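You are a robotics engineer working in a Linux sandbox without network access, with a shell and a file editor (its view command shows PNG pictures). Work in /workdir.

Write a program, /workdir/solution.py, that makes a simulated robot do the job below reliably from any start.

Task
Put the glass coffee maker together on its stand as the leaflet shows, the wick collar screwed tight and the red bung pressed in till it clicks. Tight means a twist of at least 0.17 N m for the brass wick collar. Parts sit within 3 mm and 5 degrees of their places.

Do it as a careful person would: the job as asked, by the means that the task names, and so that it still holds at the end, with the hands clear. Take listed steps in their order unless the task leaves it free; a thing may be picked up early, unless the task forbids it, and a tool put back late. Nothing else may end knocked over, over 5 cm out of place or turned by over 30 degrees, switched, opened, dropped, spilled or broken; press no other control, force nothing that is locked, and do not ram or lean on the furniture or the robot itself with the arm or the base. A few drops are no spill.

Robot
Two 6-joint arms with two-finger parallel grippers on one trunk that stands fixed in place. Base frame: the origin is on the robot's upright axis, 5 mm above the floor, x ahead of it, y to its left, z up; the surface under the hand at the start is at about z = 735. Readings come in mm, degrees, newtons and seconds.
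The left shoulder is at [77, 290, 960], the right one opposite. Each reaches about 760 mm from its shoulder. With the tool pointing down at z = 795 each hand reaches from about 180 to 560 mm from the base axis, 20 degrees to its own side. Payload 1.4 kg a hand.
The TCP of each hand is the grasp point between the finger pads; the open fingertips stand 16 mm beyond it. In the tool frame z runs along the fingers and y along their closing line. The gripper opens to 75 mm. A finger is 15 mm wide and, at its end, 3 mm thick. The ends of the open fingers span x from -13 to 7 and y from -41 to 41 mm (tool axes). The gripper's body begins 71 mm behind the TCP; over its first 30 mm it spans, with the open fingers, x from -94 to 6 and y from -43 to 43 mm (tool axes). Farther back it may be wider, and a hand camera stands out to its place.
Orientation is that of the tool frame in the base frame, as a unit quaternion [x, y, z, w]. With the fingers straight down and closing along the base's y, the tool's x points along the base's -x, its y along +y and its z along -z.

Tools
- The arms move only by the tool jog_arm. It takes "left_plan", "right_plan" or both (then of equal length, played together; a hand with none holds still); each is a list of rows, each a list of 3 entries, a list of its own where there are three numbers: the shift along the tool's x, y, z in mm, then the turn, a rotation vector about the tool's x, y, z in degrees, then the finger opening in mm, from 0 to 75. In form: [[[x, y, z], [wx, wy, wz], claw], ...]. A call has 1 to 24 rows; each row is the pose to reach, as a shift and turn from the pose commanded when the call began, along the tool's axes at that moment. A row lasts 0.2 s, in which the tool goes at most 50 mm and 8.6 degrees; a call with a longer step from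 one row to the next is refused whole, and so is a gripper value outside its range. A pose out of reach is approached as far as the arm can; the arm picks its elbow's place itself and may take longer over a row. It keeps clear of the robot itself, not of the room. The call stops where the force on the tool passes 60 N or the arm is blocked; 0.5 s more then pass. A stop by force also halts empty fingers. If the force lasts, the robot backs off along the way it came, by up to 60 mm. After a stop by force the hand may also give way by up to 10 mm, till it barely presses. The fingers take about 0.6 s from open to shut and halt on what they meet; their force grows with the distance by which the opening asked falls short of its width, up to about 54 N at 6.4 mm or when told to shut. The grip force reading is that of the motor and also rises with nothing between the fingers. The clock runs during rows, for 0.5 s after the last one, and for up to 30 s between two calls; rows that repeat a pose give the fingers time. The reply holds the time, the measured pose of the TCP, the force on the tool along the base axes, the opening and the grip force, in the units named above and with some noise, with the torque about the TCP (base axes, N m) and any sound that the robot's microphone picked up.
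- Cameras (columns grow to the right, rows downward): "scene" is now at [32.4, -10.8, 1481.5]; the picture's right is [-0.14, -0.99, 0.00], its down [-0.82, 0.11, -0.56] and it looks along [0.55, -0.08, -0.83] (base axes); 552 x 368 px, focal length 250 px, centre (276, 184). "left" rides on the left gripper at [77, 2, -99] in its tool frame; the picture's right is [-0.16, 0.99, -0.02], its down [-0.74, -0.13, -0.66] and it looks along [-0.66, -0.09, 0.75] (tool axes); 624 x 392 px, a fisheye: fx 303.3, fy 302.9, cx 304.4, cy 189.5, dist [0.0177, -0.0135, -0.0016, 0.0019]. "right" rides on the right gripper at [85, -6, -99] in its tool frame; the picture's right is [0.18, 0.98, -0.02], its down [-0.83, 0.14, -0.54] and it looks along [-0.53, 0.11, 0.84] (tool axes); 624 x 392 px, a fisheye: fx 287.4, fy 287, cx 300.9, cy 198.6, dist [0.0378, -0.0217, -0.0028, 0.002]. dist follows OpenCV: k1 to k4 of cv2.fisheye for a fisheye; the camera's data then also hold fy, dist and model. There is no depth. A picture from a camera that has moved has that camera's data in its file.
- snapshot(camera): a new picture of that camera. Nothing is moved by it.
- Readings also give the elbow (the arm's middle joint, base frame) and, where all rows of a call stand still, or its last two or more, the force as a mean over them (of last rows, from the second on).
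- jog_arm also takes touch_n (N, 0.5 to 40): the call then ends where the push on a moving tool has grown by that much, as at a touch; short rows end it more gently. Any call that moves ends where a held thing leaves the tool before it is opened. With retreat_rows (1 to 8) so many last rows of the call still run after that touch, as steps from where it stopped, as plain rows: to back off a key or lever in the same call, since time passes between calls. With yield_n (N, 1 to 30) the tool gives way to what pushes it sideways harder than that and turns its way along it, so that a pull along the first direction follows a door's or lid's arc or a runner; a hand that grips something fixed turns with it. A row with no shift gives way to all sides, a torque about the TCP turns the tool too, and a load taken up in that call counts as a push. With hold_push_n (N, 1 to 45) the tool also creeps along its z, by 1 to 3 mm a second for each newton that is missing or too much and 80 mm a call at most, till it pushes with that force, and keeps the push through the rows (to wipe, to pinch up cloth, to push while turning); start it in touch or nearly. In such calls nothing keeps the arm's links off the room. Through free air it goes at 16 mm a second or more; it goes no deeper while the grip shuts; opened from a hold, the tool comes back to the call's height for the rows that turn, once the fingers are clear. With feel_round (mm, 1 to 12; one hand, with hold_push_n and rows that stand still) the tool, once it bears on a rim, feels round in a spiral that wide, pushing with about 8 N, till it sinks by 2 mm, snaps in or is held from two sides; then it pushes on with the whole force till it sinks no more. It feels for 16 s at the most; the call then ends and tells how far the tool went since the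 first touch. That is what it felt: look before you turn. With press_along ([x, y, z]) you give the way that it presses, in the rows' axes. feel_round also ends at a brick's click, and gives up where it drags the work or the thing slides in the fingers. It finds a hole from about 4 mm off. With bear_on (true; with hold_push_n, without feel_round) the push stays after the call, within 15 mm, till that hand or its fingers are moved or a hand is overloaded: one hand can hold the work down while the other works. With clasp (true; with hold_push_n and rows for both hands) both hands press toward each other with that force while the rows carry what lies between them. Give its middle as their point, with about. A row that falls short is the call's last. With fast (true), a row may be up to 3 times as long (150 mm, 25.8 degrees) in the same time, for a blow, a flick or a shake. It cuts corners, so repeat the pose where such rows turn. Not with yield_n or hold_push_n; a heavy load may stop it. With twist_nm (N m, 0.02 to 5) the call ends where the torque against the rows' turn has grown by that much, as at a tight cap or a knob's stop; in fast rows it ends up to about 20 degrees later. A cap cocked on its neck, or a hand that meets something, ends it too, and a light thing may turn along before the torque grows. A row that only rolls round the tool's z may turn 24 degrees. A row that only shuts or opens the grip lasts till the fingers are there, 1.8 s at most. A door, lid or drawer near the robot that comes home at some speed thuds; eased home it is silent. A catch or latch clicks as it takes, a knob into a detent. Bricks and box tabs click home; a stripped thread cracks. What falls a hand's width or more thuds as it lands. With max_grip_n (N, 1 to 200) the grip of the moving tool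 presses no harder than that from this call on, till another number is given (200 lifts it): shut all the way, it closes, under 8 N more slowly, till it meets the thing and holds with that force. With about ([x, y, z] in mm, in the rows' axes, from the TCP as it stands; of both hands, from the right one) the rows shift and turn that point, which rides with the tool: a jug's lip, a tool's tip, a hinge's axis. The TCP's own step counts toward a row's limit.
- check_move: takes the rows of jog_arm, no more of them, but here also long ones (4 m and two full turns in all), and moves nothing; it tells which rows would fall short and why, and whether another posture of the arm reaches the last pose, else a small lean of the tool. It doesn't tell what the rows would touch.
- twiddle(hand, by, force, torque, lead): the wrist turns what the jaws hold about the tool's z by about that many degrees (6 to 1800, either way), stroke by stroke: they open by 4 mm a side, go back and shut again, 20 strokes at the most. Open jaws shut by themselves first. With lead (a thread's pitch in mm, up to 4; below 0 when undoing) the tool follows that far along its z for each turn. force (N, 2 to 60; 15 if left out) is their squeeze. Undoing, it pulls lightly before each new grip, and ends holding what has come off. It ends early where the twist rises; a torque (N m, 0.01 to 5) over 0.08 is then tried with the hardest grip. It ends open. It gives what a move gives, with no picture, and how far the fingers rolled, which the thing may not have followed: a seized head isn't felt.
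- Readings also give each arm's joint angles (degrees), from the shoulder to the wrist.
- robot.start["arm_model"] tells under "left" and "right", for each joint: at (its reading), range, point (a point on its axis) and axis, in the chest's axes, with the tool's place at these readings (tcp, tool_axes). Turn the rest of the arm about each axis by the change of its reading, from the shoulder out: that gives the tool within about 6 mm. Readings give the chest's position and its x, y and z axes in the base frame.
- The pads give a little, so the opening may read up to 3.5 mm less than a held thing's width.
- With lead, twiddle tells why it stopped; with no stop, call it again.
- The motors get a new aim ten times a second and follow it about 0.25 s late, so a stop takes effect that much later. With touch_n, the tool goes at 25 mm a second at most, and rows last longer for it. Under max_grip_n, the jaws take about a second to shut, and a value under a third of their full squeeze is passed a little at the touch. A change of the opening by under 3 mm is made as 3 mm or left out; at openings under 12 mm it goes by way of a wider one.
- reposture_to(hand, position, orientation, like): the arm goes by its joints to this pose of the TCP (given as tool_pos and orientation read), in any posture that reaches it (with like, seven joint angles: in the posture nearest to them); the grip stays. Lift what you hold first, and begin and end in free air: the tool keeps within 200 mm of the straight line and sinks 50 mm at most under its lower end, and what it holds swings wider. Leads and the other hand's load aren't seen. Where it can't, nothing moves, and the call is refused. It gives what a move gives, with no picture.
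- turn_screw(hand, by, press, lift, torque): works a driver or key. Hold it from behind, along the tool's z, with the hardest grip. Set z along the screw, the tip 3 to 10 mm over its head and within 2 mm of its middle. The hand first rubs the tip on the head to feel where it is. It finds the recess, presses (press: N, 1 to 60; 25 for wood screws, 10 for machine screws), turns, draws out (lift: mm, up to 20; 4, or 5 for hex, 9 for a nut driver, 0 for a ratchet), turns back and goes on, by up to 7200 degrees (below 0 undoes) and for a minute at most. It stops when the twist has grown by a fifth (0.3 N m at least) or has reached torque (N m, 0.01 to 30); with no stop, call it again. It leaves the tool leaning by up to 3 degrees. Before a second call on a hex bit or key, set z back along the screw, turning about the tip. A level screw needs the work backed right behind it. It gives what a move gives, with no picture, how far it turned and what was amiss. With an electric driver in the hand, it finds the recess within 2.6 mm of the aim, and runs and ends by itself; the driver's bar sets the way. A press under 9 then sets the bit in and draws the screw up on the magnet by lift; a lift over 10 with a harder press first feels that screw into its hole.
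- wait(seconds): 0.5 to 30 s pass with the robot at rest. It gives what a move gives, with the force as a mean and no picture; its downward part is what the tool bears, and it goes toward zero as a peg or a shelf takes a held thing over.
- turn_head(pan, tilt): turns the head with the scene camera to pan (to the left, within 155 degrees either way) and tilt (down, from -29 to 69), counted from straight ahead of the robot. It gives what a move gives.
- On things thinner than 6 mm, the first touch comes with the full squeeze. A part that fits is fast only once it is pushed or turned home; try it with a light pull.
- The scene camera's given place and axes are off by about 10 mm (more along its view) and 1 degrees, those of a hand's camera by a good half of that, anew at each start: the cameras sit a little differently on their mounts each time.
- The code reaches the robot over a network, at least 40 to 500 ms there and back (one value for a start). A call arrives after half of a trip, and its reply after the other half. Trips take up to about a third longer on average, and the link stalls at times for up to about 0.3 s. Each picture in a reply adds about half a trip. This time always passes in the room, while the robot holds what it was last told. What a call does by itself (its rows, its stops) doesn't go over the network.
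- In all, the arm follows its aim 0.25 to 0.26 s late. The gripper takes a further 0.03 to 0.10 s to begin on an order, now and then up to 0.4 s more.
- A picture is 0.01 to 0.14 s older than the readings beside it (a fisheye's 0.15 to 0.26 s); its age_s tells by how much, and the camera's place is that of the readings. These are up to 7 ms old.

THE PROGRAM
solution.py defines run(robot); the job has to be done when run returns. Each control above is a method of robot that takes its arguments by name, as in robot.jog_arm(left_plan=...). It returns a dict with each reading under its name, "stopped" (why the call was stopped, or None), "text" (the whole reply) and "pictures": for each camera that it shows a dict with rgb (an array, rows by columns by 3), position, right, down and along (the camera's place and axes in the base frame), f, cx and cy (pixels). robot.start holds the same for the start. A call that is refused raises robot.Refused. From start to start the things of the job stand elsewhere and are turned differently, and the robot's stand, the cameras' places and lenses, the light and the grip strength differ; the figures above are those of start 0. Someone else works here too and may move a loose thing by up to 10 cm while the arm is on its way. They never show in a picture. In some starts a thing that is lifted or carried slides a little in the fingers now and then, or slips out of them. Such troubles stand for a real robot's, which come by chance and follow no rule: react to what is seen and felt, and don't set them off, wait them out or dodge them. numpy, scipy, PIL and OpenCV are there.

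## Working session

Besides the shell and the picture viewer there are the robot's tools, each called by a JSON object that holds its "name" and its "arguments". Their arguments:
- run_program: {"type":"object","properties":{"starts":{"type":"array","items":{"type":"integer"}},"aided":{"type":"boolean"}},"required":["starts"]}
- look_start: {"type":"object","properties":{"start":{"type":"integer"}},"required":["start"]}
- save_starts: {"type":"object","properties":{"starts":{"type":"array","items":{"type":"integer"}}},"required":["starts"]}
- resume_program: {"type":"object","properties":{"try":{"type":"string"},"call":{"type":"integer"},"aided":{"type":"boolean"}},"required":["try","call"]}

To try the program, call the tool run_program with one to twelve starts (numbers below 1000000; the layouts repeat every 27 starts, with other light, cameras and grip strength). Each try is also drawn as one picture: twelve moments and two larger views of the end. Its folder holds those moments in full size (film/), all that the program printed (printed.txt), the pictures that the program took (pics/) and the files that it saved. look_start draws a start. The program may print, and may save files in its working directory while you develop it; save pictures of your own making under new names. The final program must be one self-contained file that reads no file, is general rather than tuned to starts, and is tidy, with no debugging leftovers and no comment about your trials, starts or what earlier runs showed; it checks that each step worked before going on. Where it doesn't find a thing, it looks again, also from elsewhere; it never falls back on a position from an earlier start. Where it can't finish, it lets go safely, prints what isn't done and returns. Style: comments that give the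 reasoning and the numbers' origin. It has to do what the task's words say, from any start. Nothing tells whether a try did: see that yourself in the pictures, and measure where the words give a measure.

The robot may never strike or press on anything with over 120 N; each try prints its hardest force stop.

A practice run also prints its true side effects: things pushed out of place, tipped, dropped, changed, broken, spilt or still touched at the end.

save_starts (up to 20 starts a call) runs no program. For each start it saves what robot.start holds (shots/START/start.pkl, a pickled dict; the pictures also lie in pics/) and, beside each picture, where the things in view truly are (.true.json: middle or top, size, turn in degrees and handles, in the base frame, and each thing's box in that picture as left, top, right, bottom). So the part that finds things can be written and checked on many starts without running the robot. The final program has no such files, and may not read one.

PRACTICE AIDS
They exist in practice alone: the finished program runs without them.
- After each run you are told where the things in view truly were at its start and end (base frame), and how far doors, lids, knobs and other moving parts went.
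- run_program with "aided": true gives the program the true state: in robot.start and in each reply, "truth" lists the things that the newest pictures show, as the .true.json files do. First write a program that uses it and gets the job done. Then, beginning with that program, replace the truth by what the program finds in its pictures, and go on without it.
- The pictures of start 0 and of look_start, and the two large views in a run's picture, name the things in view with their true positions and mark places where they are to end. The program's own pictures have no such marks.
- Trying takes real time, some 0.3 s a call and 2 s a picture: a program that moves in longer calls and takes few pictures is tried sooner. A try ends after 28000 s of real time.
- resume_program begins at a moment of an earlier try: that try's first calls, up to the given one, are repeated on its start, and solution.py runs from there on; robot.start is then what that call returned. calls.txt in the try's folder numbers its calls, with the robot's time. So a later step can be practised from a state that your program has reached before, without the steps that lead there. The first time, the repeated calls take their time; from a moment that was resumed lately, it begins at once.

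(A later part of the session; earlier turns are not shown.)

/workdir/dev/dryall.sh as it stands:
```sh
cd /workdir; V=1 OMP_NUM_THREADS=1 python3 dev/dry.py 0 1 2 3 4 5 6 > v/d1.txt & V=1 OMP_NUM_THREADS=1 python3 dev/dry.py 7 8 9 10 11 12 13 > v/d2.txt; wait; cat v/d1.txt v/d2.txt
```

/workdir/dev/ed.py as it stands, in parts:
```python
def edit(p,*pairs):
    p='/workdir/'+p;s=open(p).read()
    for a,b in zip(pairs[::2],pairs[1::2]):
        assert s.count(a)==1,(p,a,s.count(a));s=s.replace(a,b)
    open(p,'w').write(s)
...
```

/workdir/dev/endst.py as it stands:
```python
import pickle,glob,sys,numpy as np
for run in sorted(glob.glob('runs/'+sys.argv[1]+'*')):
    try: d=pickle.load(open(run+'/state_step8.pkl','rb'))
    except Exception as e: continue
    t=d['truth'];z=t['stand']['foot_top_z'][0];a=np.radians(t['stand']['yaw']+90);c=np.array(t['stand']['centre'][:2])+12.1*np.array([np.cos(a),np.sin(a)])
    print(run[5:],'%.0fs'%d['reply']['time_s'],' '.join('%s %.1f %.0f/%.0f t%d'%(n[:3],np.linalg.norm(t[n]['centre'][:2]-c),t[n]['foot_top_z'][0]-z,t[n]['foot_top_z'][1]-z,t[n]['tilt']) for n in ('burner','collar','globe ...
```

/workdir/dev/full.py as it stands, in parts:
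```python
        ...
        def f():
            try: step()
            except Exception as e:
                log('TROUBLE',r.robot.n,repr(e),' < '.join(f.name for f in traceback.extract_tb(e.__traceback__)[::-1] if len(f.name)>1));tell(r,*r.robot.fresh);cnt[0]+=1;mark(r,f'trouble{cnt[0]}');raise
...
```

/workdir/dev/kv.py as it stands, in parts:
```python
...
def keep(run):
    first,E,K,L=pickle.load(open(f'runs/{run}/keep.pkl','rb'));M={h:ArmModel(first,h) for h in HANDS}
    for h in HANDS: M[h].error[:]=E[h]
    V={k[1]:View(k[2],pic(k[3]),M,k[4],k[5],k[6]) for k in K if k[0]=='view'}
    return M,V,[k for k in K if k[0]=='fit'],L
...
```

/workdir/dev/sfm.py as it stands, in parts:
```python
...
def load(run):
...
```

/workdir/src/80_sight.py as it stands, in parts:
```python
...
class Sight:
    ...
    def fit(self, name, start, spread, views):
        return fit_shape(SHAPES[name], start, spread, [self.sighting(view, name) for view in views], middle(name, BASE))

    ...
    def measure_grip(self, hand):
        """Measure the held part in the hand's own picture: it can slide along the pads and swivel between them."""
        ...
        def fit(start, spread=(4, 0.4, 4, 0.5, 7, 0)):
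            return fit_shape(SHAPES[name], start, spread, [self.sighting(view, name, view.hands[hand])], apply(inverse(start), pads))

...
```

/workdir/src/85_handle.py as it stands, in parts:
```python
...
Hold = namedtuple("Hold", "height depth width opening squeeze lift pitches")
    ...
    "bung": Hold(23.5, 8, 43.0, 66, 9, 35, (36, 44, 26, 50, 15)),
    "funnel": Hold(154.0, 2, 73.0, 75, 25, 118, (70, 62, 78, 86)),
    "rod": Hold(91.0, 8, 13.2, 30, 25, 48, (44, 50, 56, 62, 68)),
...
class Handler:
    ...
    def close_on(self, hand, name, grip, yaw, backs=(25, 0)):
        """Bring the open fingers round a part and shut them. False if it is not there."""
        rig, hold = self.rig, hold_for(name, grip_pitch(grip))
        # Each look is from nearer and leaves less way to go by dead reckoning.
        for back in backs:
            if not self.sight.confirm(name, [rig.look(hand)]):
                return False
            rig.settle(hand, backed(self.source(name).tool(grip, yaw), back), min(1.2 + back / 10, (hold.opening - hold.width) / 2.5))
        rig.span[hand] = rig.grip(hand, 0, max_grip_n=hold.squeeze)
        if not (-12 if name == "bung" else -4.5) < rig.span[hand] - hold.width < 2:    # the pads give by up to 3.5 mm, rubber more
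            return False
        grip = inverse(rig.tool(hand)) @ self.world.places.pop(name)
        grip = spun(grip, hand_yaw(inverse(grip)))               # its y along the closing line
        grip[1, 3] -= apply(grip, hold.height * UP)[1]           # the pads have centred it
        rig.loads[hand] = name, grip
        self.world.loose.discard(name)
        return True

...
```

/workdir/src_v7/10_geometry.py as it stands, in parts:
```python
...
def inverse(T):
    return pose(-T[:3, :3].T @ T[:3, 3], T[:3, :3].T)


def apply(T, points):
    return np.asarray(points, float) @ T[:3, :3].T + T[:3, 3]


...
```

{"name": "resume_program", "arguments": {"try": "037_start29", "call": 439, "aided": true}}

```text
start 29: the program ran to its end; ended at 1340 s after 314 calls; force stops 0; side effects: none; picture: runs/038_start29/film.png
truly, at the start (base frame, mm): coffee maker stand middle [530.0, -102.0, 778.0], turned -57.0 degrees; copper spirit burner middle [343.0, 43.0, 752.0], turned -69.0 degrees; glass globe middle [620.0, 128.0, 795.0], turned -130.0 degrees; glass funnel middle [497.0, -387.0, 844.0], turned -97.0 degrees; blue filter rod middle [508.0, -298.0, 799.0], turned -97.0 degrees; black funnel lid middle [401.0, -305.0, 750.0], turned -112.0 degrees; brass wick collar middle [402.0, 63.0, 744.0], turned -136.0 degrees; red rubber bung middle [438.0, 100.0, 746.0], turned -95.0 degrees
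truly, at the end (base frame, mm): coffee maker stand middle [530.0, -102.0, 778.0], turned -57.0 degrees; copper spirit burner middle [541.0, -95.0, 766.0], turned 138.0 degrees; glass globe middle [540.0, -96.0, 871.0], turned -152.0 degrees; glass funnel middle [540.0, -96.0, 942.0], turned -115.0 degrees; blue filter rod middle [540.0, -96.0, 981.0], turned -23.0 degrees; black funnel lid middle [541.0, -97.0, 1048.0], turned -87.0 degrees; brass wick collar middle [541.0, -95.0, 788.0], turned -12.0 degrees; red rubber bung middle [540.0, -96.0, 932.0], turned -119.0 degrees
```

```bash
cd /workdir && grep -v "lift F\|fit ^\|>review\|>watch" runs/038_start29/dbg.txt | cut -c1-150 | head -150
```

```text
439 801s >fetch funnel [534.2 -95.  842.9]
440 806s >pick funnel Plan(score=34.0, hand='right', pitch=70)
442 812s >close_on right funnel -11.43798096871299
     fit funnel   [444] d [ 0.7 -0.2 -0.2] rot [ 0.2  0.2 -0. ] share 0.55 n 333
     fit funnel   [444] d [ 1.1 -0.2 -0.1] rot [ 0.3  0.1 -0. ] share 0.55 n 332
     fit funnel   [449] d [ 2.1 -1.6  1.4] rot [-0.5 -0.9 -0. ] share 0.64 n 397
     fit funnel   [449] d [ 2.4 -0.7  1.5] rot [ 0.3 -0.9 -0. ] share 0.59 n 401
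   closed True 72.8 | true [497.0, -387.0] foot 748.0 tilt 0
462 840s >measure_grip right
     fit funnel   [464] d [-0.8 -0.3 -1.2] rot [-0.   0.3  0.1] share 0.12 n 427
     fit funnel   [464] d [-6.7 -0.3 -7.2] rot [-0.1 -2.5  0.2] share 0.13 n 369
     fit funnel   [464] d [-7.  -0.3 -0.2] rot [-0.1  4.5  0.2] share 0.11 n 413
     fit funnel   [464] d [-6.7 -0.3 -7.2] rot [-0.1 -2.5  0.2] share 0.13 n 369
     fit funnel   [464] d [ 2.3  0.1 -1.3] rot [-0.  -7.2 -0. ] share 0.20 n 460
     fit funnel   [464] d [12.3 -0.1  2.5] rot [ 0.1  6.8 -0.1] share 0.24 n 415
     fit funnel   [464] d [-5.5  0.1 -3.6] rot [ 0.1  5.6 -0.1] share 0.22 n 451
     fit funnel   [464] d [-5.5  0.1 -3.1] rot [-0.  -7.1 -0. ] share 0.20 n 462
     fit funnel   [464] d [13.9 -0.1  2.6] rot [-0.   9.1  0.1] share 0.49 n 368
     fit funnel   [464] d [8.2 0.1 0.2] rot [-0.1 -1.   0.2] share 0.39 n 398
     fit funnel   [464] d [-0.1 -0.   1.4] rot [-0.1 -4.5  0.3] share 0.16 n 434
     fit funnel   [464] d [11.2  0.1 -2.9] rot [ 0.1 11.6 -0.1] share 0.55 n 386
     fit funnel   [464] d [10.8  0.4 -2.1] rot [ 0.  -1.7 -0.1] share 0.60 n 379
     fit funnel   [464] d [9.6 0.1 0.9] rot [ -0.1 -13.5   0.1] share 0.35 n 370
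     fit funnel   [464] d [ 3.3  0.5 -4.7] rot [-0.  12.5  0.1] share 0.61 n 393
     fit funnel   [464] d [ 3.4  0.7 -5. ] rot [ 0.1 -1.8 -0.2] share 0.65 n 387
     fit funnel   [464] d [ 3.7  0.  -5.2] rot [ -0.1 -15.6   0.2] share 0.52 n 381
     fit funnel   [464] d [-2.  -0.1 -4.1] rot [-0.3  7.4  0.5] share 0.41 n 344
     fit funnel   [464] d [-4.2  0.8 -7.8] rot [ 0.  -1.7 -0.1] share 0.65 n 390
     fit funnel   [464] d [-4.1  0.5 -7.7] rot [ -0.1 -15.4   0.1] share 0.60 n 382
   grip None [ 497.8 -389.4  832.2] lean 2.8 | true [494.0, -386.0] foot 833.0 tilt 1
464 841s >put_back right
464 841s >insert right Seat(host='tube', height=15.0, entry=np.float64(99.5), mouth=np.float64(57.25), push=0, lean=0)
464 841s >lower right Seat(host='tube', height=15.0, entry=np.float64(99.5), mouth=np.float64(57.25), push=0, lean=0) -11.069537105842967
467 852s >release right
471 862s >pick funnel Plan(score=34.0, hand='right', pitch=70)
473 868s >close_on right funnel -11.437980962310952
     fit funnel   [475] d [ 1.4 -0.4  0.3] rot [ 0.3  0.2 -0. ] share 0.55 n 337
     fit funnel   [475] d [ 1.4 -0.7  0.3] rot [ 0.1  0.  -0. ] share 0.54 n 338
     fit funnel   [479] d [ 1.1 -1.2  1.3] rot [-1.  -0.4  0. ] share 0.69 n 403
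     fit funnel   [479] d [ 1.1 -1.2  1.3] rot [-1.  -0.4  0. ] share 0.70 n 402
   closed True 72.5 | true [497.0, -387.0] foot 748.0 tilt 0
492 894s >measure_grip right
     fit funnel   [494] d [-0.3 -0.1 -0.3] rot [-0.   0.4  0. ] share 0.15 n 432
     fit funnel   [494] d [-1.3 -0.2 -1.4] rot [-0.2 -7.5  0.2] share 0.14 n 421
     fit funnel   [494] d [-3.3 -0.6 -0.5] rot [-0.1  7.7  0.3] share 0.11 n 416
     fit funnel   [494] d [-1.3 -0.2 -1.4] rot [-0.2 -7.5  0.2] share 0.14 n 421
     fit funnel   [494] d [ 0.8  0.2 -0.9] rot [-0.1 -8.8  0. ] share 0.24 n 472
     fit funnel   [494] d [12.  -0.3  3.3] rot [-0.  -6.  -0.1] share 0.19 n 381
     fit funnel   [494] d [-6.8  0.3 -3.4] rot [0.  5.  0.1] share 0.24 n 472
     fit funnel   [494] d [-6.9  0.3 -3.2] rot [-0.1 -8.7  0.1] share 0.25 n 473
     fit funnel   [494] d [11.4 -0.2  2.3] rot [0.1 6.3 0. ] share 0.41 n 360
     fit funnel   [494] d [7.3 0.1 0.3] rot [-0.2 -1.2  0.4] share 0.37 n 407
     fit funnel   [494] d [-0.9  0.1 -0.5] rot [-0.  -0.3  0.2] share 0.14 n 469
     fit funnel   [494] d [10.1  0.4 -2.5] rot [ 0.1 11.8  0.2] share 0.63 n 389
     fit funnel   [494] d [ 9.8  0.6 -2.2] rot [-0.1 -2.1  0.2] share 0.70 n 386
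     fit funnel   [494] d [8.5 0.  0.8] rot [ -0.2 -14.1   0.3] share 0.38 n 385
     fit funnel   [494] d [ 2.4  0.6 -5.2] rot [-0.  11.9  0.3] share 0.70 n 390
     fit funnel   [494] d [ 2.4  0.6 -5.2] rot [-0.1 -2.1  0.2] share 0.70 n 388
     fit funnel   [494] d [ 2.4  0.6 -5.1] rot [ -0.2 -15.9   0.1] share 0.71 n 395
     fit funnel   [494] d [-2.6 -0.1 -4.6] rot [ 0.1  7.4 -0. ] share 0.38 n 342
     fit funnel   [494] d [-5.   0.6 -8.2] rot [-0.1 -2.1  0.2] share 0.70 n 386
     fit funnel   [494] d [-5.   0.6 -8.2] rot [ -0.2 -16.1   0.2] share 0.70 n 386
   grip None [ 496.4 -390.3  830.5] lean 2.3 | true [494.0, -386.0] foot 831.0 tilt 1
494 895s >put_back right
494 895s >insert right Seat(host='tube', height=15.0, entry=np.float64(99.5), mouth=np.float64(57.25), push=0, lean=0)
494 895s >lower right Seat(host='tube', height=15.0, entry=np.float64(99.5), mouth=np.float64(57.25), push=0, lean=0) -11.209899685229217
497 906s >release right
501 915s >pick funnel Plan(score=34.0, hand='right', pitch=70)
503 921s >close_on right funnel -11.437980962310952
     fit funnel   [505] d [ 0.4 -1.2 -0. ] rot [ 0.2  0.1 -0. ] share 0.56 n 336
     fit funnel   [505] d [ 0.5 -1.2  0. ] rot [ 0.1  0.  -0. ] share 0.55 n 338
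     fit funnel   [509] d [ 1.4 -1.2  1.6] rot [-0.8 -0.5 -0. ] share 0.64 n 400
     fit funnel   [509] d [ 1.5 -1.3  1.7] rot [-0.8 -0.6 -0. ] share 0.65 n 402
   closed True 71.0 | true [496.0, -388.0] foot 748.0 tilt 0
519 944s >measure_grip right
     fit funnel   [521] d [ 0.7  0.4 -0.7] rot [-0.1 -0.7  0.3] share 0.57 n 430
     fit funnel   [521] d [ 4.   0.2 -2.2] rot [-0.1  1.3  0.3] share 0.58 n 423
   grip None [ 496.1 -390.2  864.4] lean 1.2 | true [495.0, -388.0] foot 865.0 tilt 0
521 945s >put_back right
521 945s >insert right Seat(host='tube', height=15.0, entry=np.float64(99.5), mouth=np.float64(57.25), push=0, lean=0)
521 945s >bring right [ 493.  -387.7  744.6]
522 948s >measure_grip right
     fit funnel   [524] d [ 0.2 -0.  -0.1] rot [ 0.  -0.1 -0. ] share 0.56 n 432
     fit funnel   [524] d [ 3.4 -0.1 -1.5] rot [-0.   2.   0.1] share 0.62 n 426
   grip None [ 431.9 -375.4  884. ] lean 1.5 | true [440.0, -375.0] foot 887.0 tilt 0
525 951s >measure_grip right
     fit funnel   [527] d [ 0. -0. -0.] rot [ 0.  0. -0.] share 0.59 n 422
     fit funnel   [527] d [ 0. -0. -0.] rot [ 0.  0. -0.] share 0.60 n 429
   grip None [ 490.6 -386.4  862. ] lean 0.7 | true [497.0, -386.0] foot 865.0 tilt 1
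     fit lid      [529, 531] d [-0.3  0.7 -0.7] rot [0. 0. 0.] share 0.63 n 70
     fit lid      [529, 531] d [-0.7  3.3 -0.5] rot [-0.  0.  0.] share 0.66 n 70
531 955s >enter right Seat(host='tube', height=15.0, entry=np.float64(99.5), mouth=np.float64(57.25), push=0, lean=0) -11.437980962310952
532 958s >line_up right Seat(host='tube', height=15.0, entry=np.float64(99.5), mouth=np.float64(57.25), push=0, lean=0) -11.437980962310952
     fit funnel   [536, 539] d [2.6 0.7 1.1] rot [ 0.2 -1.  -0. ] share 0.65 n 393
     fit funnel   [545] d [-0.  -0.1 -0.1] rot [ 0.1 -0.1 -0. ] share 0.74 n 247
   ease in funnel [0.7 0.7 0.3] | true [497.0, -387.0] foot 840.0 tilt 0
550 992s >lower right Seat(host='tube', height=15.0, entry=np.float64(99.5), mouth=np.float64(57.25), push=0, lean=0) -11.437980962310952
553 1000s >release right
      truth funnel  [497.0, -388.0, 844.0] yaw -148.0 tilt 0 [748.0, 940.0]
556 1005s >fetch rod [ 493.  -387.7  831.1]
557 1009s >pick rod Plan(score=29.661192741031762, hand='right', pitch=44)
559 1017s >close_on right rod -59.860832899626814
     fit rod      [561] d [-0.1  1.8 -0.1] rot [ 0.1  0.3 -0. ] share 0.86 n 99
     fit rod      [561] d [-0.6  2.6  0.3] rot [ 0.1  0.3 -0. ] share 0.89 n 101
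     fit rod      [564] d [-0.5 -0.1  0.4] rot [ 0.2  0.2 -0. ] share 0.78 n 119
     fit rod      [564] d [-0.5 -0.   0.4] rot [ 0.2  0.2 -0. ] share 0.78 n 119
   closed True 13.0 | true [507.0, -298.0] foot 750.0 tilt 1
571 1031s >measure_grip right
     fit rod      [573] d [0.1 0.  0.5] rot [-0.3 -0.1  0.3] share 0.65 n 150
     fit rod      [573] d [-2.1  0.1  3. ] rot [-0.3  2.1  0.3] share 0.72 n 148
   grip None [ 501.2 -297.7  794.7] lean 2.7 | true [507.0, -299.0] foot 798.0 tilt 1
573 1032s >put_back right
573 1032s >insert right Seat(host='socket', height=17.0, entry=np.float64(29.0), mouth=np.float64(23.0), push=0, lean=0)
573 1032s >bring right [ 501.3 -299.   746.6]
574 1037s >measure_grip right
     fit rod      [576] d [ 0.  -0.1 -0.1] rot [ 0.3 -0.1 -0.3] share 0.82 n 148
     fit rod      [576] d [ 0.6 -0.1 -0.7] rot [ 0.3 -1.  -0.3] share 0.86 n 148
   grip None [ 457.5 -300.3  837. ] lean 0.8 | true [462.0, -298.0] foot 840.0 tilt 3
577 1040s >measure_grip right
     fit rod      [579] d [-0.   0.1  0.1] rot [ 0.1 -0.2 -0.1] share 0.80 n 148
     fit rod      [579] d [ 0.7  0.1 -0.6] rot [ 0.1 -1.5 -0.1] share 0.85 n 150
   grip None [ 500.3 -298.1  794.9] lean 0.2 | true [504.0, -297.0] foot 798.0 tilt 3
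     fit lid      [581, 583] d [-0.1  1.1 -1. ] rot [-0.  0.  0.] share 0.73 n 70
     fit lid      [581, 583] d [-0.8  3.5 -0.6] rot [-0.  0. -0.] share 0.71 n 70
583 1044s >enter right Seat(host='socket', height=17.0, entry=np.float64(29.0), mouth=np.float64(23.0), push=0, lean=0) 0.13916710123045564
584 1046s >line_up right Seat(host='socket', height=17.0, entry=np.float64(29.0), mouth=np.float64(23.0), push=0, lean=0) 0.13916710123045564
     fit rod      [591, 588] d [ 0.1 -2.1 -0.3] rot [ 0.6 -0.8  0. ] share 0.51 n 138
     fit rod      [598, 596] d [-0.9  1.5  1. ] rot [-0.4 -0.  -0. ] share 0.58 n 228
   ease in rod [-0.2  0.8 -0.2] | true [507.0, -297.0] foot 772.0 tilt 2
601 1077s >lower right Seat(host='socket', height=17.0, entry=np.float64(29.0), mouth=np.float64(23.0), push=0, lean=0) 0.13916710123045564
603 1080s >release right
      truth rod  [508.0, -298.0, 799.0] yaw -41.0 tilt 0 [750.0, 848.0]
606 1084s >assemble funnel
606 1084s >fetch funnel [534.2 -95.  842.9]
607 1089s >pick funnel Plan(score=34.0, hand='right', pitch=70)
609 1096s >close_on right funnel -11.437980962310952
     fit funnel   [611] d [ 1.  -2.2  0.2] rot [ 0.   0.8 -0. ] share 0.53 n 342
     fit funnel   [611] d [ 0.9 -2.3  0.2] rot [-0.3  0.8  0. ] share 0.54 n 342
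     fit funnel   [614] d [ 2.1 -0.1  1.3] rot [-0.9 -0.6  0. ] share 0.63 n 402
     fit funnel   [614] d [ 2.2 -0.1  1.4] rot [-0.9 -0.6  0. ] share 0.63 n 403
   closed True 71.2 | true [497.0, -388.0] foot 748.0 tilt 0
625 1117s >measure_grip right
     fit funnel   [627] d [ 0.5  0.4 -0.9] rot [-0.2 -0.9  0.4] share 0.54 n 428
     fit funnel   [627] d [ 3.9  0.3 -2.5] rot [-0.2  1.2  0.7] share 0.65 n 424
   grip None [ 490.4 -386.1  863.2] lean 1.0 | true [498.0, -385.0] foot 867.0 tilt 0
627 1118s >insert right Seat(host='bung', height=-73.3, entry=100.0, mouth=14.0, push=3, lean=0)
627 1118s >bring right [534.2 -95.  842.9]
628 1122s >measure_grip right
     fit funnel   [630] d [-0.1  0.   0.1] rot [-0. -0.  0.] share 0.63 n 426
     fit funnel   [630] d [-0.2  0.   0. ] rot [-0.  -0.2  0.1] share 0.62 n 428
```

```bash
cd /workdir && cat > /tmp/a.py <<'E'
exec(open('dev/kv.py').read().split("if __name")[0])
import re
for p in sorted(glob.glob('runs/03[3-8]*/keep.pkl')):
    run=p.split('/')[1];t=open(f'runs/{run}/dbg.txt').read()
    first,E,K,L=pickle.load(open(p,'rb'))
    for m in re.finditer(r'>close_on \w+ funnel.*\n(?:\s+fit.*\n)+\s+closed True (\S+).*\n((?:\s+(?:lift|LAG|!).*\n)+).*measure_grip.*\n\s+fit funnel\s+\[(\d+)\].*share (\S+)',t):
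        no=int(m[3]);F=[f for f in K if f[0]=='fit' and f[7] and f[7][0][0]==no];a=apply(inverse(F[0][3]),[0,0,2]);b=apply(inverse(F[1][6]),[0,0,2])
        W=[(l[2]['right_width'],l[2]['right_grasp_force']) for l in L[no-18:no-1] if 'right_width' in l[2] and l[2]['right_grasp_force']>2]
        print(run,m[1],'pads at',a.round(1),b.round(1),'share',m[4],'Fmax',max(map(float,re.findall(r'lift F (\S+)',m[2]))),W[0],W[1],W[4],W[-1])
E
python3 /tmp/a.py
```

```text
Traceback (most recent call last):
  File "/tmp/a.py", line 9, in <module>
    print(run,m[1],'pads at',a.round(1),b.round(1),'share',m[4],'Fmax',max(map(float,re.findall(r'lift F (\S+)',m[2]))),W[0],W[1],W[4],W[-1])
                                                                       ~~~^^^^^^^^^^^^^^^^^^^^^^^^^^^^^^^^^^^^^^^^^^^^^
ValueError: max() iterable argument is empty
```

```bash
cd /workdir && sed -i "s/m\[2\]))),W/m[2])),default=0),W/; s/W\[0\],W\[1\],W\[4\],W\[-1\]/W[:2],W[-1]/; s/\.\*\\\\n)+)\.\*measure/.*\\\\n)*).*measure/" /tmp/a.py && python3 /tmp/a.py
```

```text
033_start0 71.8 pads at [ -0.3  -0.  154.7] [  3.1  -0.1 157.3] share 0.54 Fmax 0 [(71.8, 21.2), (71.8, 21.8)] (71.8, 21.2)
033_start10 73.2 pads at [  0.3   0.  153.4] [  0.5  -0.  153.7] share 0.60 Fmax 0 [(73.2, 22.5), (73.3, 22.5)] (73.2, 22.2)
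033_start12 72.8 pads at [  0.4  -0.  154.6] [  4.1  -0.2 157.4] share 0.52 Fmax 0 [(72.8, 22.7), (72.8, 22.9)] (72.8, 23.0)
033_start13 73.0 pads at [  0.6   0.  153.7] [  1.8  -0.1 154.3] share 0.48 Fmax 0 [(73.0, 21.2), (73.0, 21.3)] (73.0, 21.6)
033_start2 72.9 pads at [  0.4   0.  153.9] [  2.5  -0.1 155.6] share 0.61 Fmax 0 [(72.9, 26.5), (72.9, 26.3)] (72.9, 25.8)
033_start3 73.0 pads at [ -0.   -0.  153.5] [  3.   -0.1 155.7] share 0.53 Fmax 0 [(73.0, 22.7), (73.0, 22.6)] (73.0, 22.5)
033_start31 73.3 pads at [  0.2   0.  153.7] [  4.2   0.2 150.5] share 0.14 Fmax 0 [(73.3, 22.8), (73.3, 22.9)] (73.1, 22.9)
033_start5 72.8 pads at [ -0.2  -0.  154.1] [  3.3  -0.2 156.3] share 0.55 Fmax 0 [(72.8, 25.1), (72.8, 24.8)] (72.8, 24.8)
033_start8 72.8 pads at [  0.4   0.  154.9] [  3.2  -0.2 156.6] share 0.51 Fmax 0 [(72.8, 23.3), (72.8, 24.1)] (72.8, 23.7)
033_start9 72.8 pads at [  0.2   0.  153.5] [  3.8  -0.  156.3] share 0.52 Fmax 0 [(72.8, 22.4), (72.8, 22.0)] (72.8, 22.1)
035_start31 73.3 pads at [  0.1   0.  153.4] [  0.9  -0.1 153.3] share 0.51 Fmax 1.8 [(73.3, 23.4), (73.3, 23.6)] (73.3, 23.2)
035_start34 72.8 pads at [  0.   -0.  154.2] [  2.2  -0.2 155.6] share 0.52 Fmax 1.0 [(72.8, 23.1), (72.8, 23.0)] (72.8, 23.7)
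035_start36 73.1 pads at [ -0.1   0.  153.9] [  1.7   0.1 156.3] share 0.53 Fmax 2.2 [(73.1, 22.3), (73.2, 22.7)] (73.2, 23.0)
037_start27 71.9 pads at [ -0.1   0.  153.9] [  2.7  -0.1 156.7] share 0.57 Fmax 1.1 [(71.9, 21.9), (71.9, 21.9)] (71.9, 22.2)
037_start28 72.0 pads at [  0.2  -0.  153.4] [  2.9  -0.2 154.8] share 0.50 Fmax 0.9 [(72.0, 21.2), (72.0, 21.1)] (72.0, 21.6)
037_start29 72.5 pads at [  0.5  -0.  154.5] [  3.9   0.2 147. ] share 0.15 Fmax 2.1 [(72.5, 26.8), (72.5, 26.2)] (72.0, 25.2)
037_start30 72.8 pads at [  0.2   0.  153.8] [  3.3  -0.1 156.3] share 0.57 Fmax 1.5 [(72.8, 22.3), (72.8, 21.8)] (72.8, 21.7)
037_start32 72.8 pads at [ -0.1  -0.  155.2] [  3.8  -0.1 157.4] share 0.55 Fmax 1.8 [(72.8, 25.7), (73.0, 24.7)] (72.8, 25.2)
037_start33 73.1 pads at [  0.2  -0.  154.6] [  3.4  -0.  157.2] share 0.47 Fmax 1.1 [(73.1, 21.0), (73.1, 20.7)] (73.1, 21.2)
037_start35 73.0 pads at [  0.2  -0.  154.8] [  4.3  -0.2 157.4] share 0.50 Fmax 3.0 [(73.0, 24.3), (73.0, 24.4)] (73.0, 24.3)
037_start37 72.9 pads at [  0.3  -0.  153.5] [  1.5  -0.  155.6] share 0.50 Fmax 1.5 [(72.9, 22.8), (72.9, 22.8)] (72.9, 22.4)Traceback (most recent call last):
  File "/tmp/a.py", line 9, in <module>
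    print(run,m[1],'pads at',a.round(1),b.round(1),'share',m[4],'Fmax',max(map(float,re.findall(r'lift F (\S+)',m[2])),default=0),W[:2],W[-1])
                                                                                                                                        ~^^^^
IndexError: list index out of range
```

```bash
cd /workdir && cat > /tmp/e.py <<'E'
exec(open('dev/ed.py').read())
edit('src/85_handle.py','''Hold(154.0, 2, 73.0, 75, 25, 118, (70, 62, 78, 86)),''','''Hold(146.0, 4, 72.0, 75, 25, 118, (70, 78, 86, 62)),    # low, so that the fingers' edges miss the wider rim''','(hold.opening - hold.width) / 2.5','(hold.opening - hold.width) / 3.5')
E
python3 /tmp/e.py; sh dev/dryall.sh | cut -c1-230; sh dev/mk.sh dev/x17.py
```

```text
0 [ 537. -137.] 22 31s calls 252 rows 2068 looks 113 burner:r38(31) put340,220 collar:l0(28) put360,-80 lamp:r50(27) push:r globe:l50(34) bung:r36(34) funnel:r70(34) rod:r44(34) drop1 lid:r44(34)
1 [ 509. -149.] -25 33s calls 236 rows 1991 looks 102 collar:l0(33) put340,-80 lamp:l50(25) push:l globe:l50(34) RRT6/1.1s bung:r36(21) RRT2/0.1s funnel:r70(34) rod:r44(34) drop1 lid:r44(31)
2 [533. -97.] 33 31s calls 237 rows 1942 looks 102 collar:l0(19) put360,-60 lamp:r50(25) push:r globe:l50(34) bung:r36(34) funnel:r70(34) rod:r44(34) drop1 lid:r44(33)
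3 [507.  11.] -18 31s calls 237 rows 1948 looks 102 collar:l0(25) put320,20 lamp:l50(27) push:l globe:l50(34) bung:l36(34) funnel:r70(34) rod:r44(34) drop1 lid:l44(34)
4 [492.  -1.] 33 31s calls 252 rows 2005 looks 111 burner:l25(33) put380,220 collar:l0(34) put320,-60 lamp:r50(27) push:r globe:l50(34) bung:l36(34) funnel:r70(34) rod:r44(34) drop1 lid:r44(34)
5 [497. -99.] -10 37s calls 251 rows 2044 looks 111 burner:l25(34) put360,240 collar:l0(32) put320,-60 lamp:l50(23) push:l globe:l50(34) RRT6/4.3s bung:r36(34) funnel:r70(34) rod:r44(34) drop1 lid:r44(32)
6 [517.   2.] -4 31s calls 237 rows 1962 looks 102 collar:l0(34) put340,20 lamp:l50(25) push:l globe:l50(34) bung:l36(34) funnel:r70(34) rod:r44(34) drop1 lid:l44(34)
7 [513. -68.] 32 30s calls 237 rows 1930 looks 102 collar:l0(27) put340,-20 lamp:r50(26) push:r globe:l50(34) bung:r36(34) funnel:r70(34) rod:r44(34) drop1 lid:r44(34)
8 [ 498. -109.] 37 33s calls 252 rows 2050 looks 109 burner:l25(34) put420,280 collar:l0(28) put360,-40 lamp:r50(27) push:r globe:l50(34) bung:r36(34) funnel:r70(34) rod:r44(34) drop1 lid:r44(32)
9 [491.  14.] -15 32s calls 238 rows 1977 looks 102 collar:l0(30) put320,60 lamp:l50(22) push:l globe:l50(34) bung:r36(33) funnel:r70(34) rod:r44(34) drop1 lid:l44(34)
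10 [485. -18.] -19 33s calls 251 rows 2066 looks 111 burner:l25(33) put360,320 collar:l0(25) put320,40 lamp:l50(26) push:l globe:l50(34) bung:r36(34) funnel:r70(34) rod:r44(34) drop1 lid:r44(34)
11 [490.  59.] 10 38s calls 269 rows 2217 looks 120 burner:l25(32) put360,280 collar:l42(27) put300,100 collar:l0(34) put320,0 lamp:r50(25) push:l globe:l50(34) bung:r36(34) funnel:r70(34) rod:r44(34) RRT4/0.6s drop1 lid:l44(34)
12 [518. -33.] -16 31s calls 251 rows 2043 looks 111 burner:l25(33) put400,180 collar:l0(29) put340,0 lamp:l50(24) push:l globe:l50(34) bung:r36(34) funnel:r70(34) rod:r44(34) drop1 lid:r44(34)
13 [479.  95.] -7 29s calls 236 rows 1908 looks 102 collar:l0(32) put320,0 lamp:l50(25) push:l globe:l50(34) bung:l36(34) funnel:r70(34) rod:r50(32) drop9 lid:r50(32)
```

{"name": "run_program", "arguments": {"starts": [29,32,37,38,39,40,58,61,63], "aided": true}}

```text
start 29: the program ran to its end; ended at 1085 s after 604 calls; force stops 0; side effects: none; picture: runs/039_start29/film.png
truly, at the start (base frame, mm): coffee maker stand middle [530.0, -102.0, 778.0], turned -57.0 degrees; copper spirit burner middle [343.0, 43.0, 752.0], turned -69.0 degrees; glass globe middle [620.0, 128.0, 795.0], turned -130.0 degrees; glass funnel middle [497.0, -387.0, 844.0], turned -97.0 degrees; blue filter rod middle [508.0, -298.0, 799.0], turned -97.0 degrees; black funnel lid middle [401.0, -305.0, 750.0], turned -112.0 degrees; brass wick collar middle [402.0, 63.0, 744.0], turned -136.0 degrees; red rubber bung middle [438.0, 100.0, 746.0], turned -95.0 degrees
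truly, at the end (base frame, mm): coffee maker stand middle [530.0, -102.0, 778.0], turned -57.0 degrees; copper spirit burner middle [542.0, -96.0, 766.0], turned 138.0 degrees; glass globe middle [540.0, -96.0, 871.0], turned -152.0 degrees; glass funnel middle [539.0, -96.0, 942.0], turned -58.0 degrees; blue filter rod middle [539.0, -96.0, 982.0], turned -72.0 degrees; black funnel lid middle [540.0, -98.0, 1048.0], turned -88.0 degrees; brass wick collar middle [542.0, -96.0, 788.0], turned -12.0 degrees; red rubber bung middle [540.0, -96.0, 932.0], turned -120.0 degrees

start 32: the program ran to its end; ended at 1206 s after 643 calls; force stops 0; side effects: none; picture: runs/039_start32/film.png
truly, at the start (base frame, mm): coffee maker stand middle [481.0, -97.0, 777.0], turned -100.0 degrees; copper spirit burner middle [474.0, 51.0, 751.0], turned -88.0 degrees; glass globe middle [563.0, 192.0, 795.0], turned -85.0 degrees; glass funnel middle [538.0, -348.0, 843.0], turned -92.0 degrees; blue filter rod middle [541.0, -258.0, 798.0], turned -92.0 degrees; black funnel lid middle [352.0, -208.0, 750.0], turned -114.0 degrees; brass wick collar middle [395.0, 153.0, 743.0], turned -114.0 degrees; red rubber bung middle [463.0, 165.0, 746.0], turned -101.0 degrees
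truly, at the end (base frame, mm): coffee maker stand middle [481.0, -97.0, 777.0], turned -100.0 degrees; copper spirit burner middle [493.0, -98.0, 765.0], turned 108.0 degrees; glass globe middle [493.0, -99.0, 871.0], turned -116.0 degrees; glass funnel middle [492.0, -99.0, 941.0], turned -52.0 degrees; blue filter rod middle [492.0, -99.0, 981.0], turned -82.0 degrees; black funnel lid middle [492.0, -99.0, 1048.0], turned -136.0 degrees; brass wick collar middle [493.0, -98.0, 787.0], turned 44.0 degrees; red rubber bung middle [493.0, -99.0, 932.0], turned -125.0 degrees

start 37: the program ran to its end; ended at 1178 s after 642 calls; force stops 0; side effects: none; picture: runs/039_start37/film.png
truly, at the start (base frame, mm): coffee maker stand middle [485.0, -12.0, 775.0], turned -109.0 degrees; copper spirit burner middle [380.0, 303.0, 749.0], turned -62.0 degrees; glass globe middle [514.0, 297.0, 793.0], turned -120.0 degrees; glass funnel middle [575.0, -279.0, 841.0], turned -87.0 degrees; blue filter rod middle [570.0, -189.0, 796.0], turned -87.0 degrees; black funnel lid middle [375.0, 183.0, 748.0], turned -62.0 degrees; brass wick collar middle [553.0, 224.0, 741.0], turned -57.0 degrees; red rubber bung middle [439.0, -236.0, 744.0], turned -59.0 degrees; leaflet middle [713.0, 252.0, 863.0], turned -82.0 degrees
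truly, at the end (base frame, mm): coffee maker stand middle [485.0, -12.0, 775.0], turned -109.0 degrees; copper spirit burner middle [496.0, -17.0, 763.0], turned 133.0 degrees; glass globe middle [496.0, -16.0, 869.0], turned -155.0 degrees; glass funnel middle [496.0, -16.0, 939.0], turned -53.0 degrees; blue filter rod middle [496.0, -16.0, 979.0], turned -65.0 degrees; black funnel lid middle [496.0, -17.0, 1046.0], turned -86.0 degrees; brass wick collar middle [496.0, -17.0, 785.0], turned -138.0 degrees; red rubber bung middle [496.0, -16.0, 930.0], turned -36.0 degrees

start 38: the program ran to its end; ended at 1114 s after 669 calls; force stops 0; side effects: none; picture: runs/039_start38/film.png
truly, at the start (base frame, mm): coffee maker stand middle [492.0, 55.0, 781.0], turned -80.0 degrees; copper spirit burner middle [429.0, 154.0, 755.0], turned -60.0 degrees; glass globe middle [527.0, 275.0, 799.0], turned -101.0 degrees; glass funnel middle [575.0, -273.0, 847.0], turned -84.0 degrees; blue filter rod middle [566.0, -184.0, 802.0], turned -84.0 degrees; black funnel lid middle [365.0, -148.0, 754.0], turned -121.0 degrees; brass wick collar middle [530.0, 176.0, 747.0], turned -108.0 degrees; red rubber bung middle [328.0, 192.0, 750.0], turned -67.0 degrees; leaflet middle [713.0, 292.0, 869.0], turned -90.0 degrees
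truly, at the end (base frame, mm): coffee maker stand middle [492.0, 55.0, 781.0], turned -80.0 degrees; copper spirit burner middle [504.0, 57.0, 769.0], turned -172.0 degrees; glass globe middle [504.0, 57.0, 875.0], turned -127.0 degrees; glass funnel middle [505.0, 57.0, 945.0], turned -53.0 degrees; blue filter rod middle [505.0, 57.0, 985.0], turned -53.0 degrees; black funnel lid middle [505.0, 58.0, 1052.0], turned -94.0 degrees; brass wick collar middle [504.0, 57.0, 791.0], turned 42.0 degrees; red rubber bung middle [504.0, 57.0, 936.0], turned -90.0 degrees

start 39: the program ran to its end; ended at 1122 s after 622 calls; force stops 0; side effects: none; picture: runs/039_start39/film.png
truly, at the start (base frame, mm): coffee maker stand middle [503.0, -31.0, 781.0], turned -106.0 degrees; copper spirit burner middle [437.0, 88.0, 755.0], turned -93.0 degrees; glass globe middle [459.0, 324.0, 798.0], turned -81.0 degrees; glass funnel middle [558.0, -294.0, 847.0], turned -88.0 degrees; blue filter rod middle [554.0, -205.0, 802.0], turned -88.0 degrees; black funnel lid middle [439.0, -254.0, 753.0], turned -134.0 degrees; brass wick collar middle [515.0, 125.0, 747.0], turned -82.0 degrees; red rubber bung middle [302.0, 139.0, 749.0], turned -50.0 degrees
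truly, at the end (base frame, mm): coffee maker stand middle [503.0, -31.0, 781.0], turned -106.0 degrees; copper spirit burner middle [515.0, -35.0, 769.0], turned -165.0 degrees; glass globe middle [515.0, -34.0, 874.0], turned -123.0 degrees; glass funnel middle [516.0, -35.0, 945.0], turned -58.0 degrees; blue filter rod middle [516.0, -34.0, 985.0], turned -68.0 degrees; black funnel lid middle [516.0, -35.0, 1051.0], turned -111.0 degrees; brass wick collar middle [515.0, -35.0, 791.0], turned -103.0 degrees; red rubber bung middle [515.0, -34.0, 935.0], turned -83.0 degrees

start 40: the program ran to its end; ended at 1064 s after 630 calls; force stops 0; side effects: none; picture: runs/039_start40/film.png
truly, at the start (base frame, mm): coffee maker stand middle [466.0, 102.0, 783.0], turned -97.0 degrees; copper spirit burner middle [316.0, 161.0, 757.0], turned -72.0 degrees; glass globe middle [488.0, 371.0, 800.0], turned -108.0 degrees; glass funnel middle [558.0, -239.0, 849.0], turned -83.0 degrees; blue filter rod middle [547.0, -150.0, 804.0], turned -83.0 degrees; black funnel lid middle [449.0, -227.0, 755.0], turned -101.0 degrees; brass wick collar middle [359.0, 314.0, 749.0], turned -41.0 degrees; red rubber bung middle [501.0, 243.0, 751.0], turned -55.0 degrees; leaflet middle [760.0, 356.0, 871.0], turned -83.0 degrees
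truly, at the end (base frame, mm): coffee maker stand middle [466.0, 102.0, 783.0], turned -97.0 degrees; copper spirit burner middle [478.0, 99.0, 771.0], turned -95.0 degrees; glass globe middle [479.0, 100.0, 876.0], turned -142.0 degrees; glass funnel middle [479.0, 101.0, 947.0], turned -48.0 degrees; blue filter rod middle [479.0, 101.0, 987.0], turned -59.0 degrees; black funnel lid middle [480.0, 100.0, 1054.0], turned -74.0 degrees; brass wick collar middle [478.0, 99.0, 793.0], turned -65.0 degrees; red rubber bung middle [479.0, 100.0, 938.0], turned -70.0 degrees

start 58: the program ran to its end; ended at 1206 s after 646 calls; force stops 0; side effects: none; picture: runs/039_start58/film.png
truly, at the start (base frame, mm): coffee maker stand middle [480.0, -8.0, 780.0], turned -58.0 degrees; copper spirit burner middle [454.0, 107.0, 754.0], turned -67.0 degrees; glass globe middle [517.0, 309.0, 798.0], turned -75.0 degrees; glass funnel middle [562.0, -292.0, 846.0], turned -88.0 degrees; blue filter rod middle [560.0, -202.0, 801.0], turned -88.0 degrees; black funnel lid middle [452.0, -258.0, 753.0], turned -101.0 degrees; brass wick collar middle [358.0, 131.0, 746.0], turned -67.0 degrees; red rubber bung middle [529.0, 179.0, 749.0], turned -65.0 degrees
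truly, at the end (base frame, mm): coffee maker stand middle [480.0, -8.0, 780.0], turned -58.0 degrees; copper spirit burner middle [491.0, -1.0, 768.0], turned 167.0 degrees; glass globe middle [491.0, -2.0, 874.0], turned -110.0 degrees; glass funnel middle [491.0, -2.0, 944.0], turned -54.0 degrees; blue filter rod middle [491.0, -2.0, 984.0], turned -63.0 degrees; black funnel lid middle [492.0, -2.0, 1051.0], turned -73.0 degrees; brass wick collar middle [491.0, -1.0, 790.0], turned 166.0 degrees; red rubber bung middle [491.0, -2.0, 935.0], turned -84.0 degrees

start 61: the program ran to its end; ended at 1086 s after 595 calls; force stops 0; side effects: none; picture: runs/039_start61/film.png
truly, at the start (base frame, mm): coffee maker stand middle [498.0, -81.0, 792.0], turned -59.0 degrees; copper spirit burner middle [416.0, 115.0, 766.0], turned -83.0 degrees; glass globe middle [513.0, 250.0, 810.0], turned -100.0 degrees; glass funnel middle [539.0, -354.0, 858.0], turned -93.0 degrees; blue filter rod middle [543.0, -264.0, 813.0], turned -93.0 degrees; black funnel lid middle [423.0, -255.0, 765.0], turned -85.0 degrees; brass wick collar middle [517.0, 70.0, 758.0], turned -120.0 degrees; red rubber bung middle [362.0, 202.0, 761.0], turned -90.0 degrees
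truly, at the end (base frame, mm): coffee maker stand middle [498.0, -81.0, 792.0], turned -59.0 degrees; copper spirit burner middle [509.0, -76.0, 780.0], turned 153.0 degrees; glass globe middle [509.0, -74.0, 886.0], turned -133.0 degrees; glass funnel middle [508.0, -75.0, 957.0], turned -58.0 degrees; blue filter rod middle [508.0, -75.0, 996.0], turned -66.0 degrees; black funnel lid middle [507.0, -74.0, 1063.0], turned -66.0 degrees; brass wick collar middle [509.0, -76.0, 803.0], turned 26.0 degrees; red rubber bung middle [509.0, -74.0, 947.0], turned -121.0 degrees

start 63: the program ran to its end; ended at 1384 s after 646 calls; force stops 0; side effects: none; picture: runs/039_start63/film.png
truly, at the start (base frame, mm): coffee maker stand middle [491.0, 20.0, 783.0], turned -105.0 degrees; copper spirit burner middle [344.0, 127.0, 757.0], turned -74.0 degrees; glass globe middle [453.0, 251.0, 800.0], turned -52.0 degrees; glass funnel middle [564.0, -293.0, 849.0], turned -86.0 degrees; blue filter rod middle [558.0, -203.0, 804.0], turned -86.0 degrees; black funnel lid middle [457.0, -199.0, 755.0], turned -103.0 degrees; brass wick collar middle [525.0, 160.0, 749.0], turned -111.0 degrees; red rubber bung middle [276.0, 246.0, 751.0], turned -104.0 degrees; leaflet middle [758.0, 215.0, 870.0], turned -88.0 degrees
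truly, at the end (base frame, mm): coffee maker stand middle [491.0, 20.0, 783.0], turned -105.0 degrees; copper spirit burner middle [503.0, 16.0, 771.0], turned -133.0 degrees; glass globe middle [503.0, 16.0, 876.0], turned -78.0 degrees; glass funnel middle [502.0, 16.0, 947.0], turned -46.0 degrees; blue filter rod middle [502.0, 16.0, 987.0], turned -62.0 degrees; black funnel lid middle [502.0, 15.0, 1053.0], turned -84.0 degrees; brass wick collar middle [503.0, 16.0, 793.0], turned 130.0 degrees; red rubber bung middle [503.0, 16.0, 937.0], turned -123.0 degrees
```

```bash
cd /workdir && ls && ls runs | tail -15 && grep -H TROUBLE runs/039_*/dbg.txt | head -50; wc -l src/*.py; python3 dev/endst.py 039
```

```text
__pycache__
dev
pics
runs
shots
solution.py
src
src_old
src_v1
src_v2
src_v3
src_v4
src_v5
src_v6
src_v7
start0
v
037_start32
037_start33
037_start35
037_start37
037_start38
038_start29
039_start29
039_start32
039_start37
039_start38
039_start39
039_start40
039_start58
039_start61
039_start63
   142 src/10_geometry.py
   105 src/20_arm.py
   137 src/25_view.py
   131 src/30_calib.py
    78 src/40_shapes.py
    93 src/45_parts.py
   111 src/50_fit.py
    78 src/55_search.py
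    81 src/60_world.py
   319 src/70_rig.py
   398 src/80_sight.py
   413 src/85_handle.py
   427 src/90_job.py
     9 src/95_run.py
  2522 total
039_start29 1003s bur 1.9 14/52 t0 col 1.9 44/66 t0 glo 0.6 76/201 t0 bun 0.6 186/213 t0 fun 1.3 113/305 t0 rod 1.3 200/298 t0 lid 251.6 0/35 t0
039_start32 1108s bur 1.1 14/52 t0 col 1.1 44/66 t0 glo 0.1 76/201 t0 bun 0.1 186/213 t0 fun 0.9 113/305 t0 rod 0.9 200/298 t0 lid 178.1 0/35 t0
039_start37 1082s bur 1.1 14/52 t0 col 1.1 44/66 t0 glo 0.4 76/201 t0 bun 0.4 186/213 t0 fun 0.4 113/305 t0 rod 0.4 200/298 t1 lid 233.1 0/35 t0
039_start38 1025s bur 0.1 14/52 t0 col 0.1 44/66 t0 glo 0.1 76/201 t0 bun 0.1 186/213 t0 fun 1.1 113/305 t0 rod 1.1 200/298 t0 lid 247.7 0/35 t0
039_start39 1032s bur 0.8 14/52 t0 col 0.8 44/66 t0 glo 0.5 76/201 t0 bun 0.5 186/213 t0 fun 1.5 113/305 t0 rod 1.5 199/298 t1 lid 232.3 0/35 t0
039_start40 979s bur 1.5 14/52 t0 col 1.5 44/66 t0 glo 0.5 76/201 t0 bun 0.5 186/213 t0 fun 1.1 113/305 t0 rod 0.5 199/298 t1 lid 328.8 0/35 t0
039_start58 1114s bur 0.9 14/52 t0 col 0.9 44/66 t0 glo 0.8 76/201 t0 bun 0.8 186/213 t0 fun 0.8 113/305 t0 rod 0.8 200/298 t1 lid 259.3 0/35 t0
039_start61 988s bur 1.4 14/52 t0 col 1.4 45/67 t0 glo 0.4 76/201 t0 bun 0.4 187/214 t0 fun 1.8 114/306 t0 rod 1.8 200/299 t2 lid 199.4 0/35 t0
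039_start63 1266s bur 0.9 14/52 t0 col 0.9 44/66 t0 glo 0.9 76/201 t0 bun 0.9 186/213 t0 fun 1.1 113/305 t0 rod 1.1 199/298 t1 lid 220.7 0/35 t0
```

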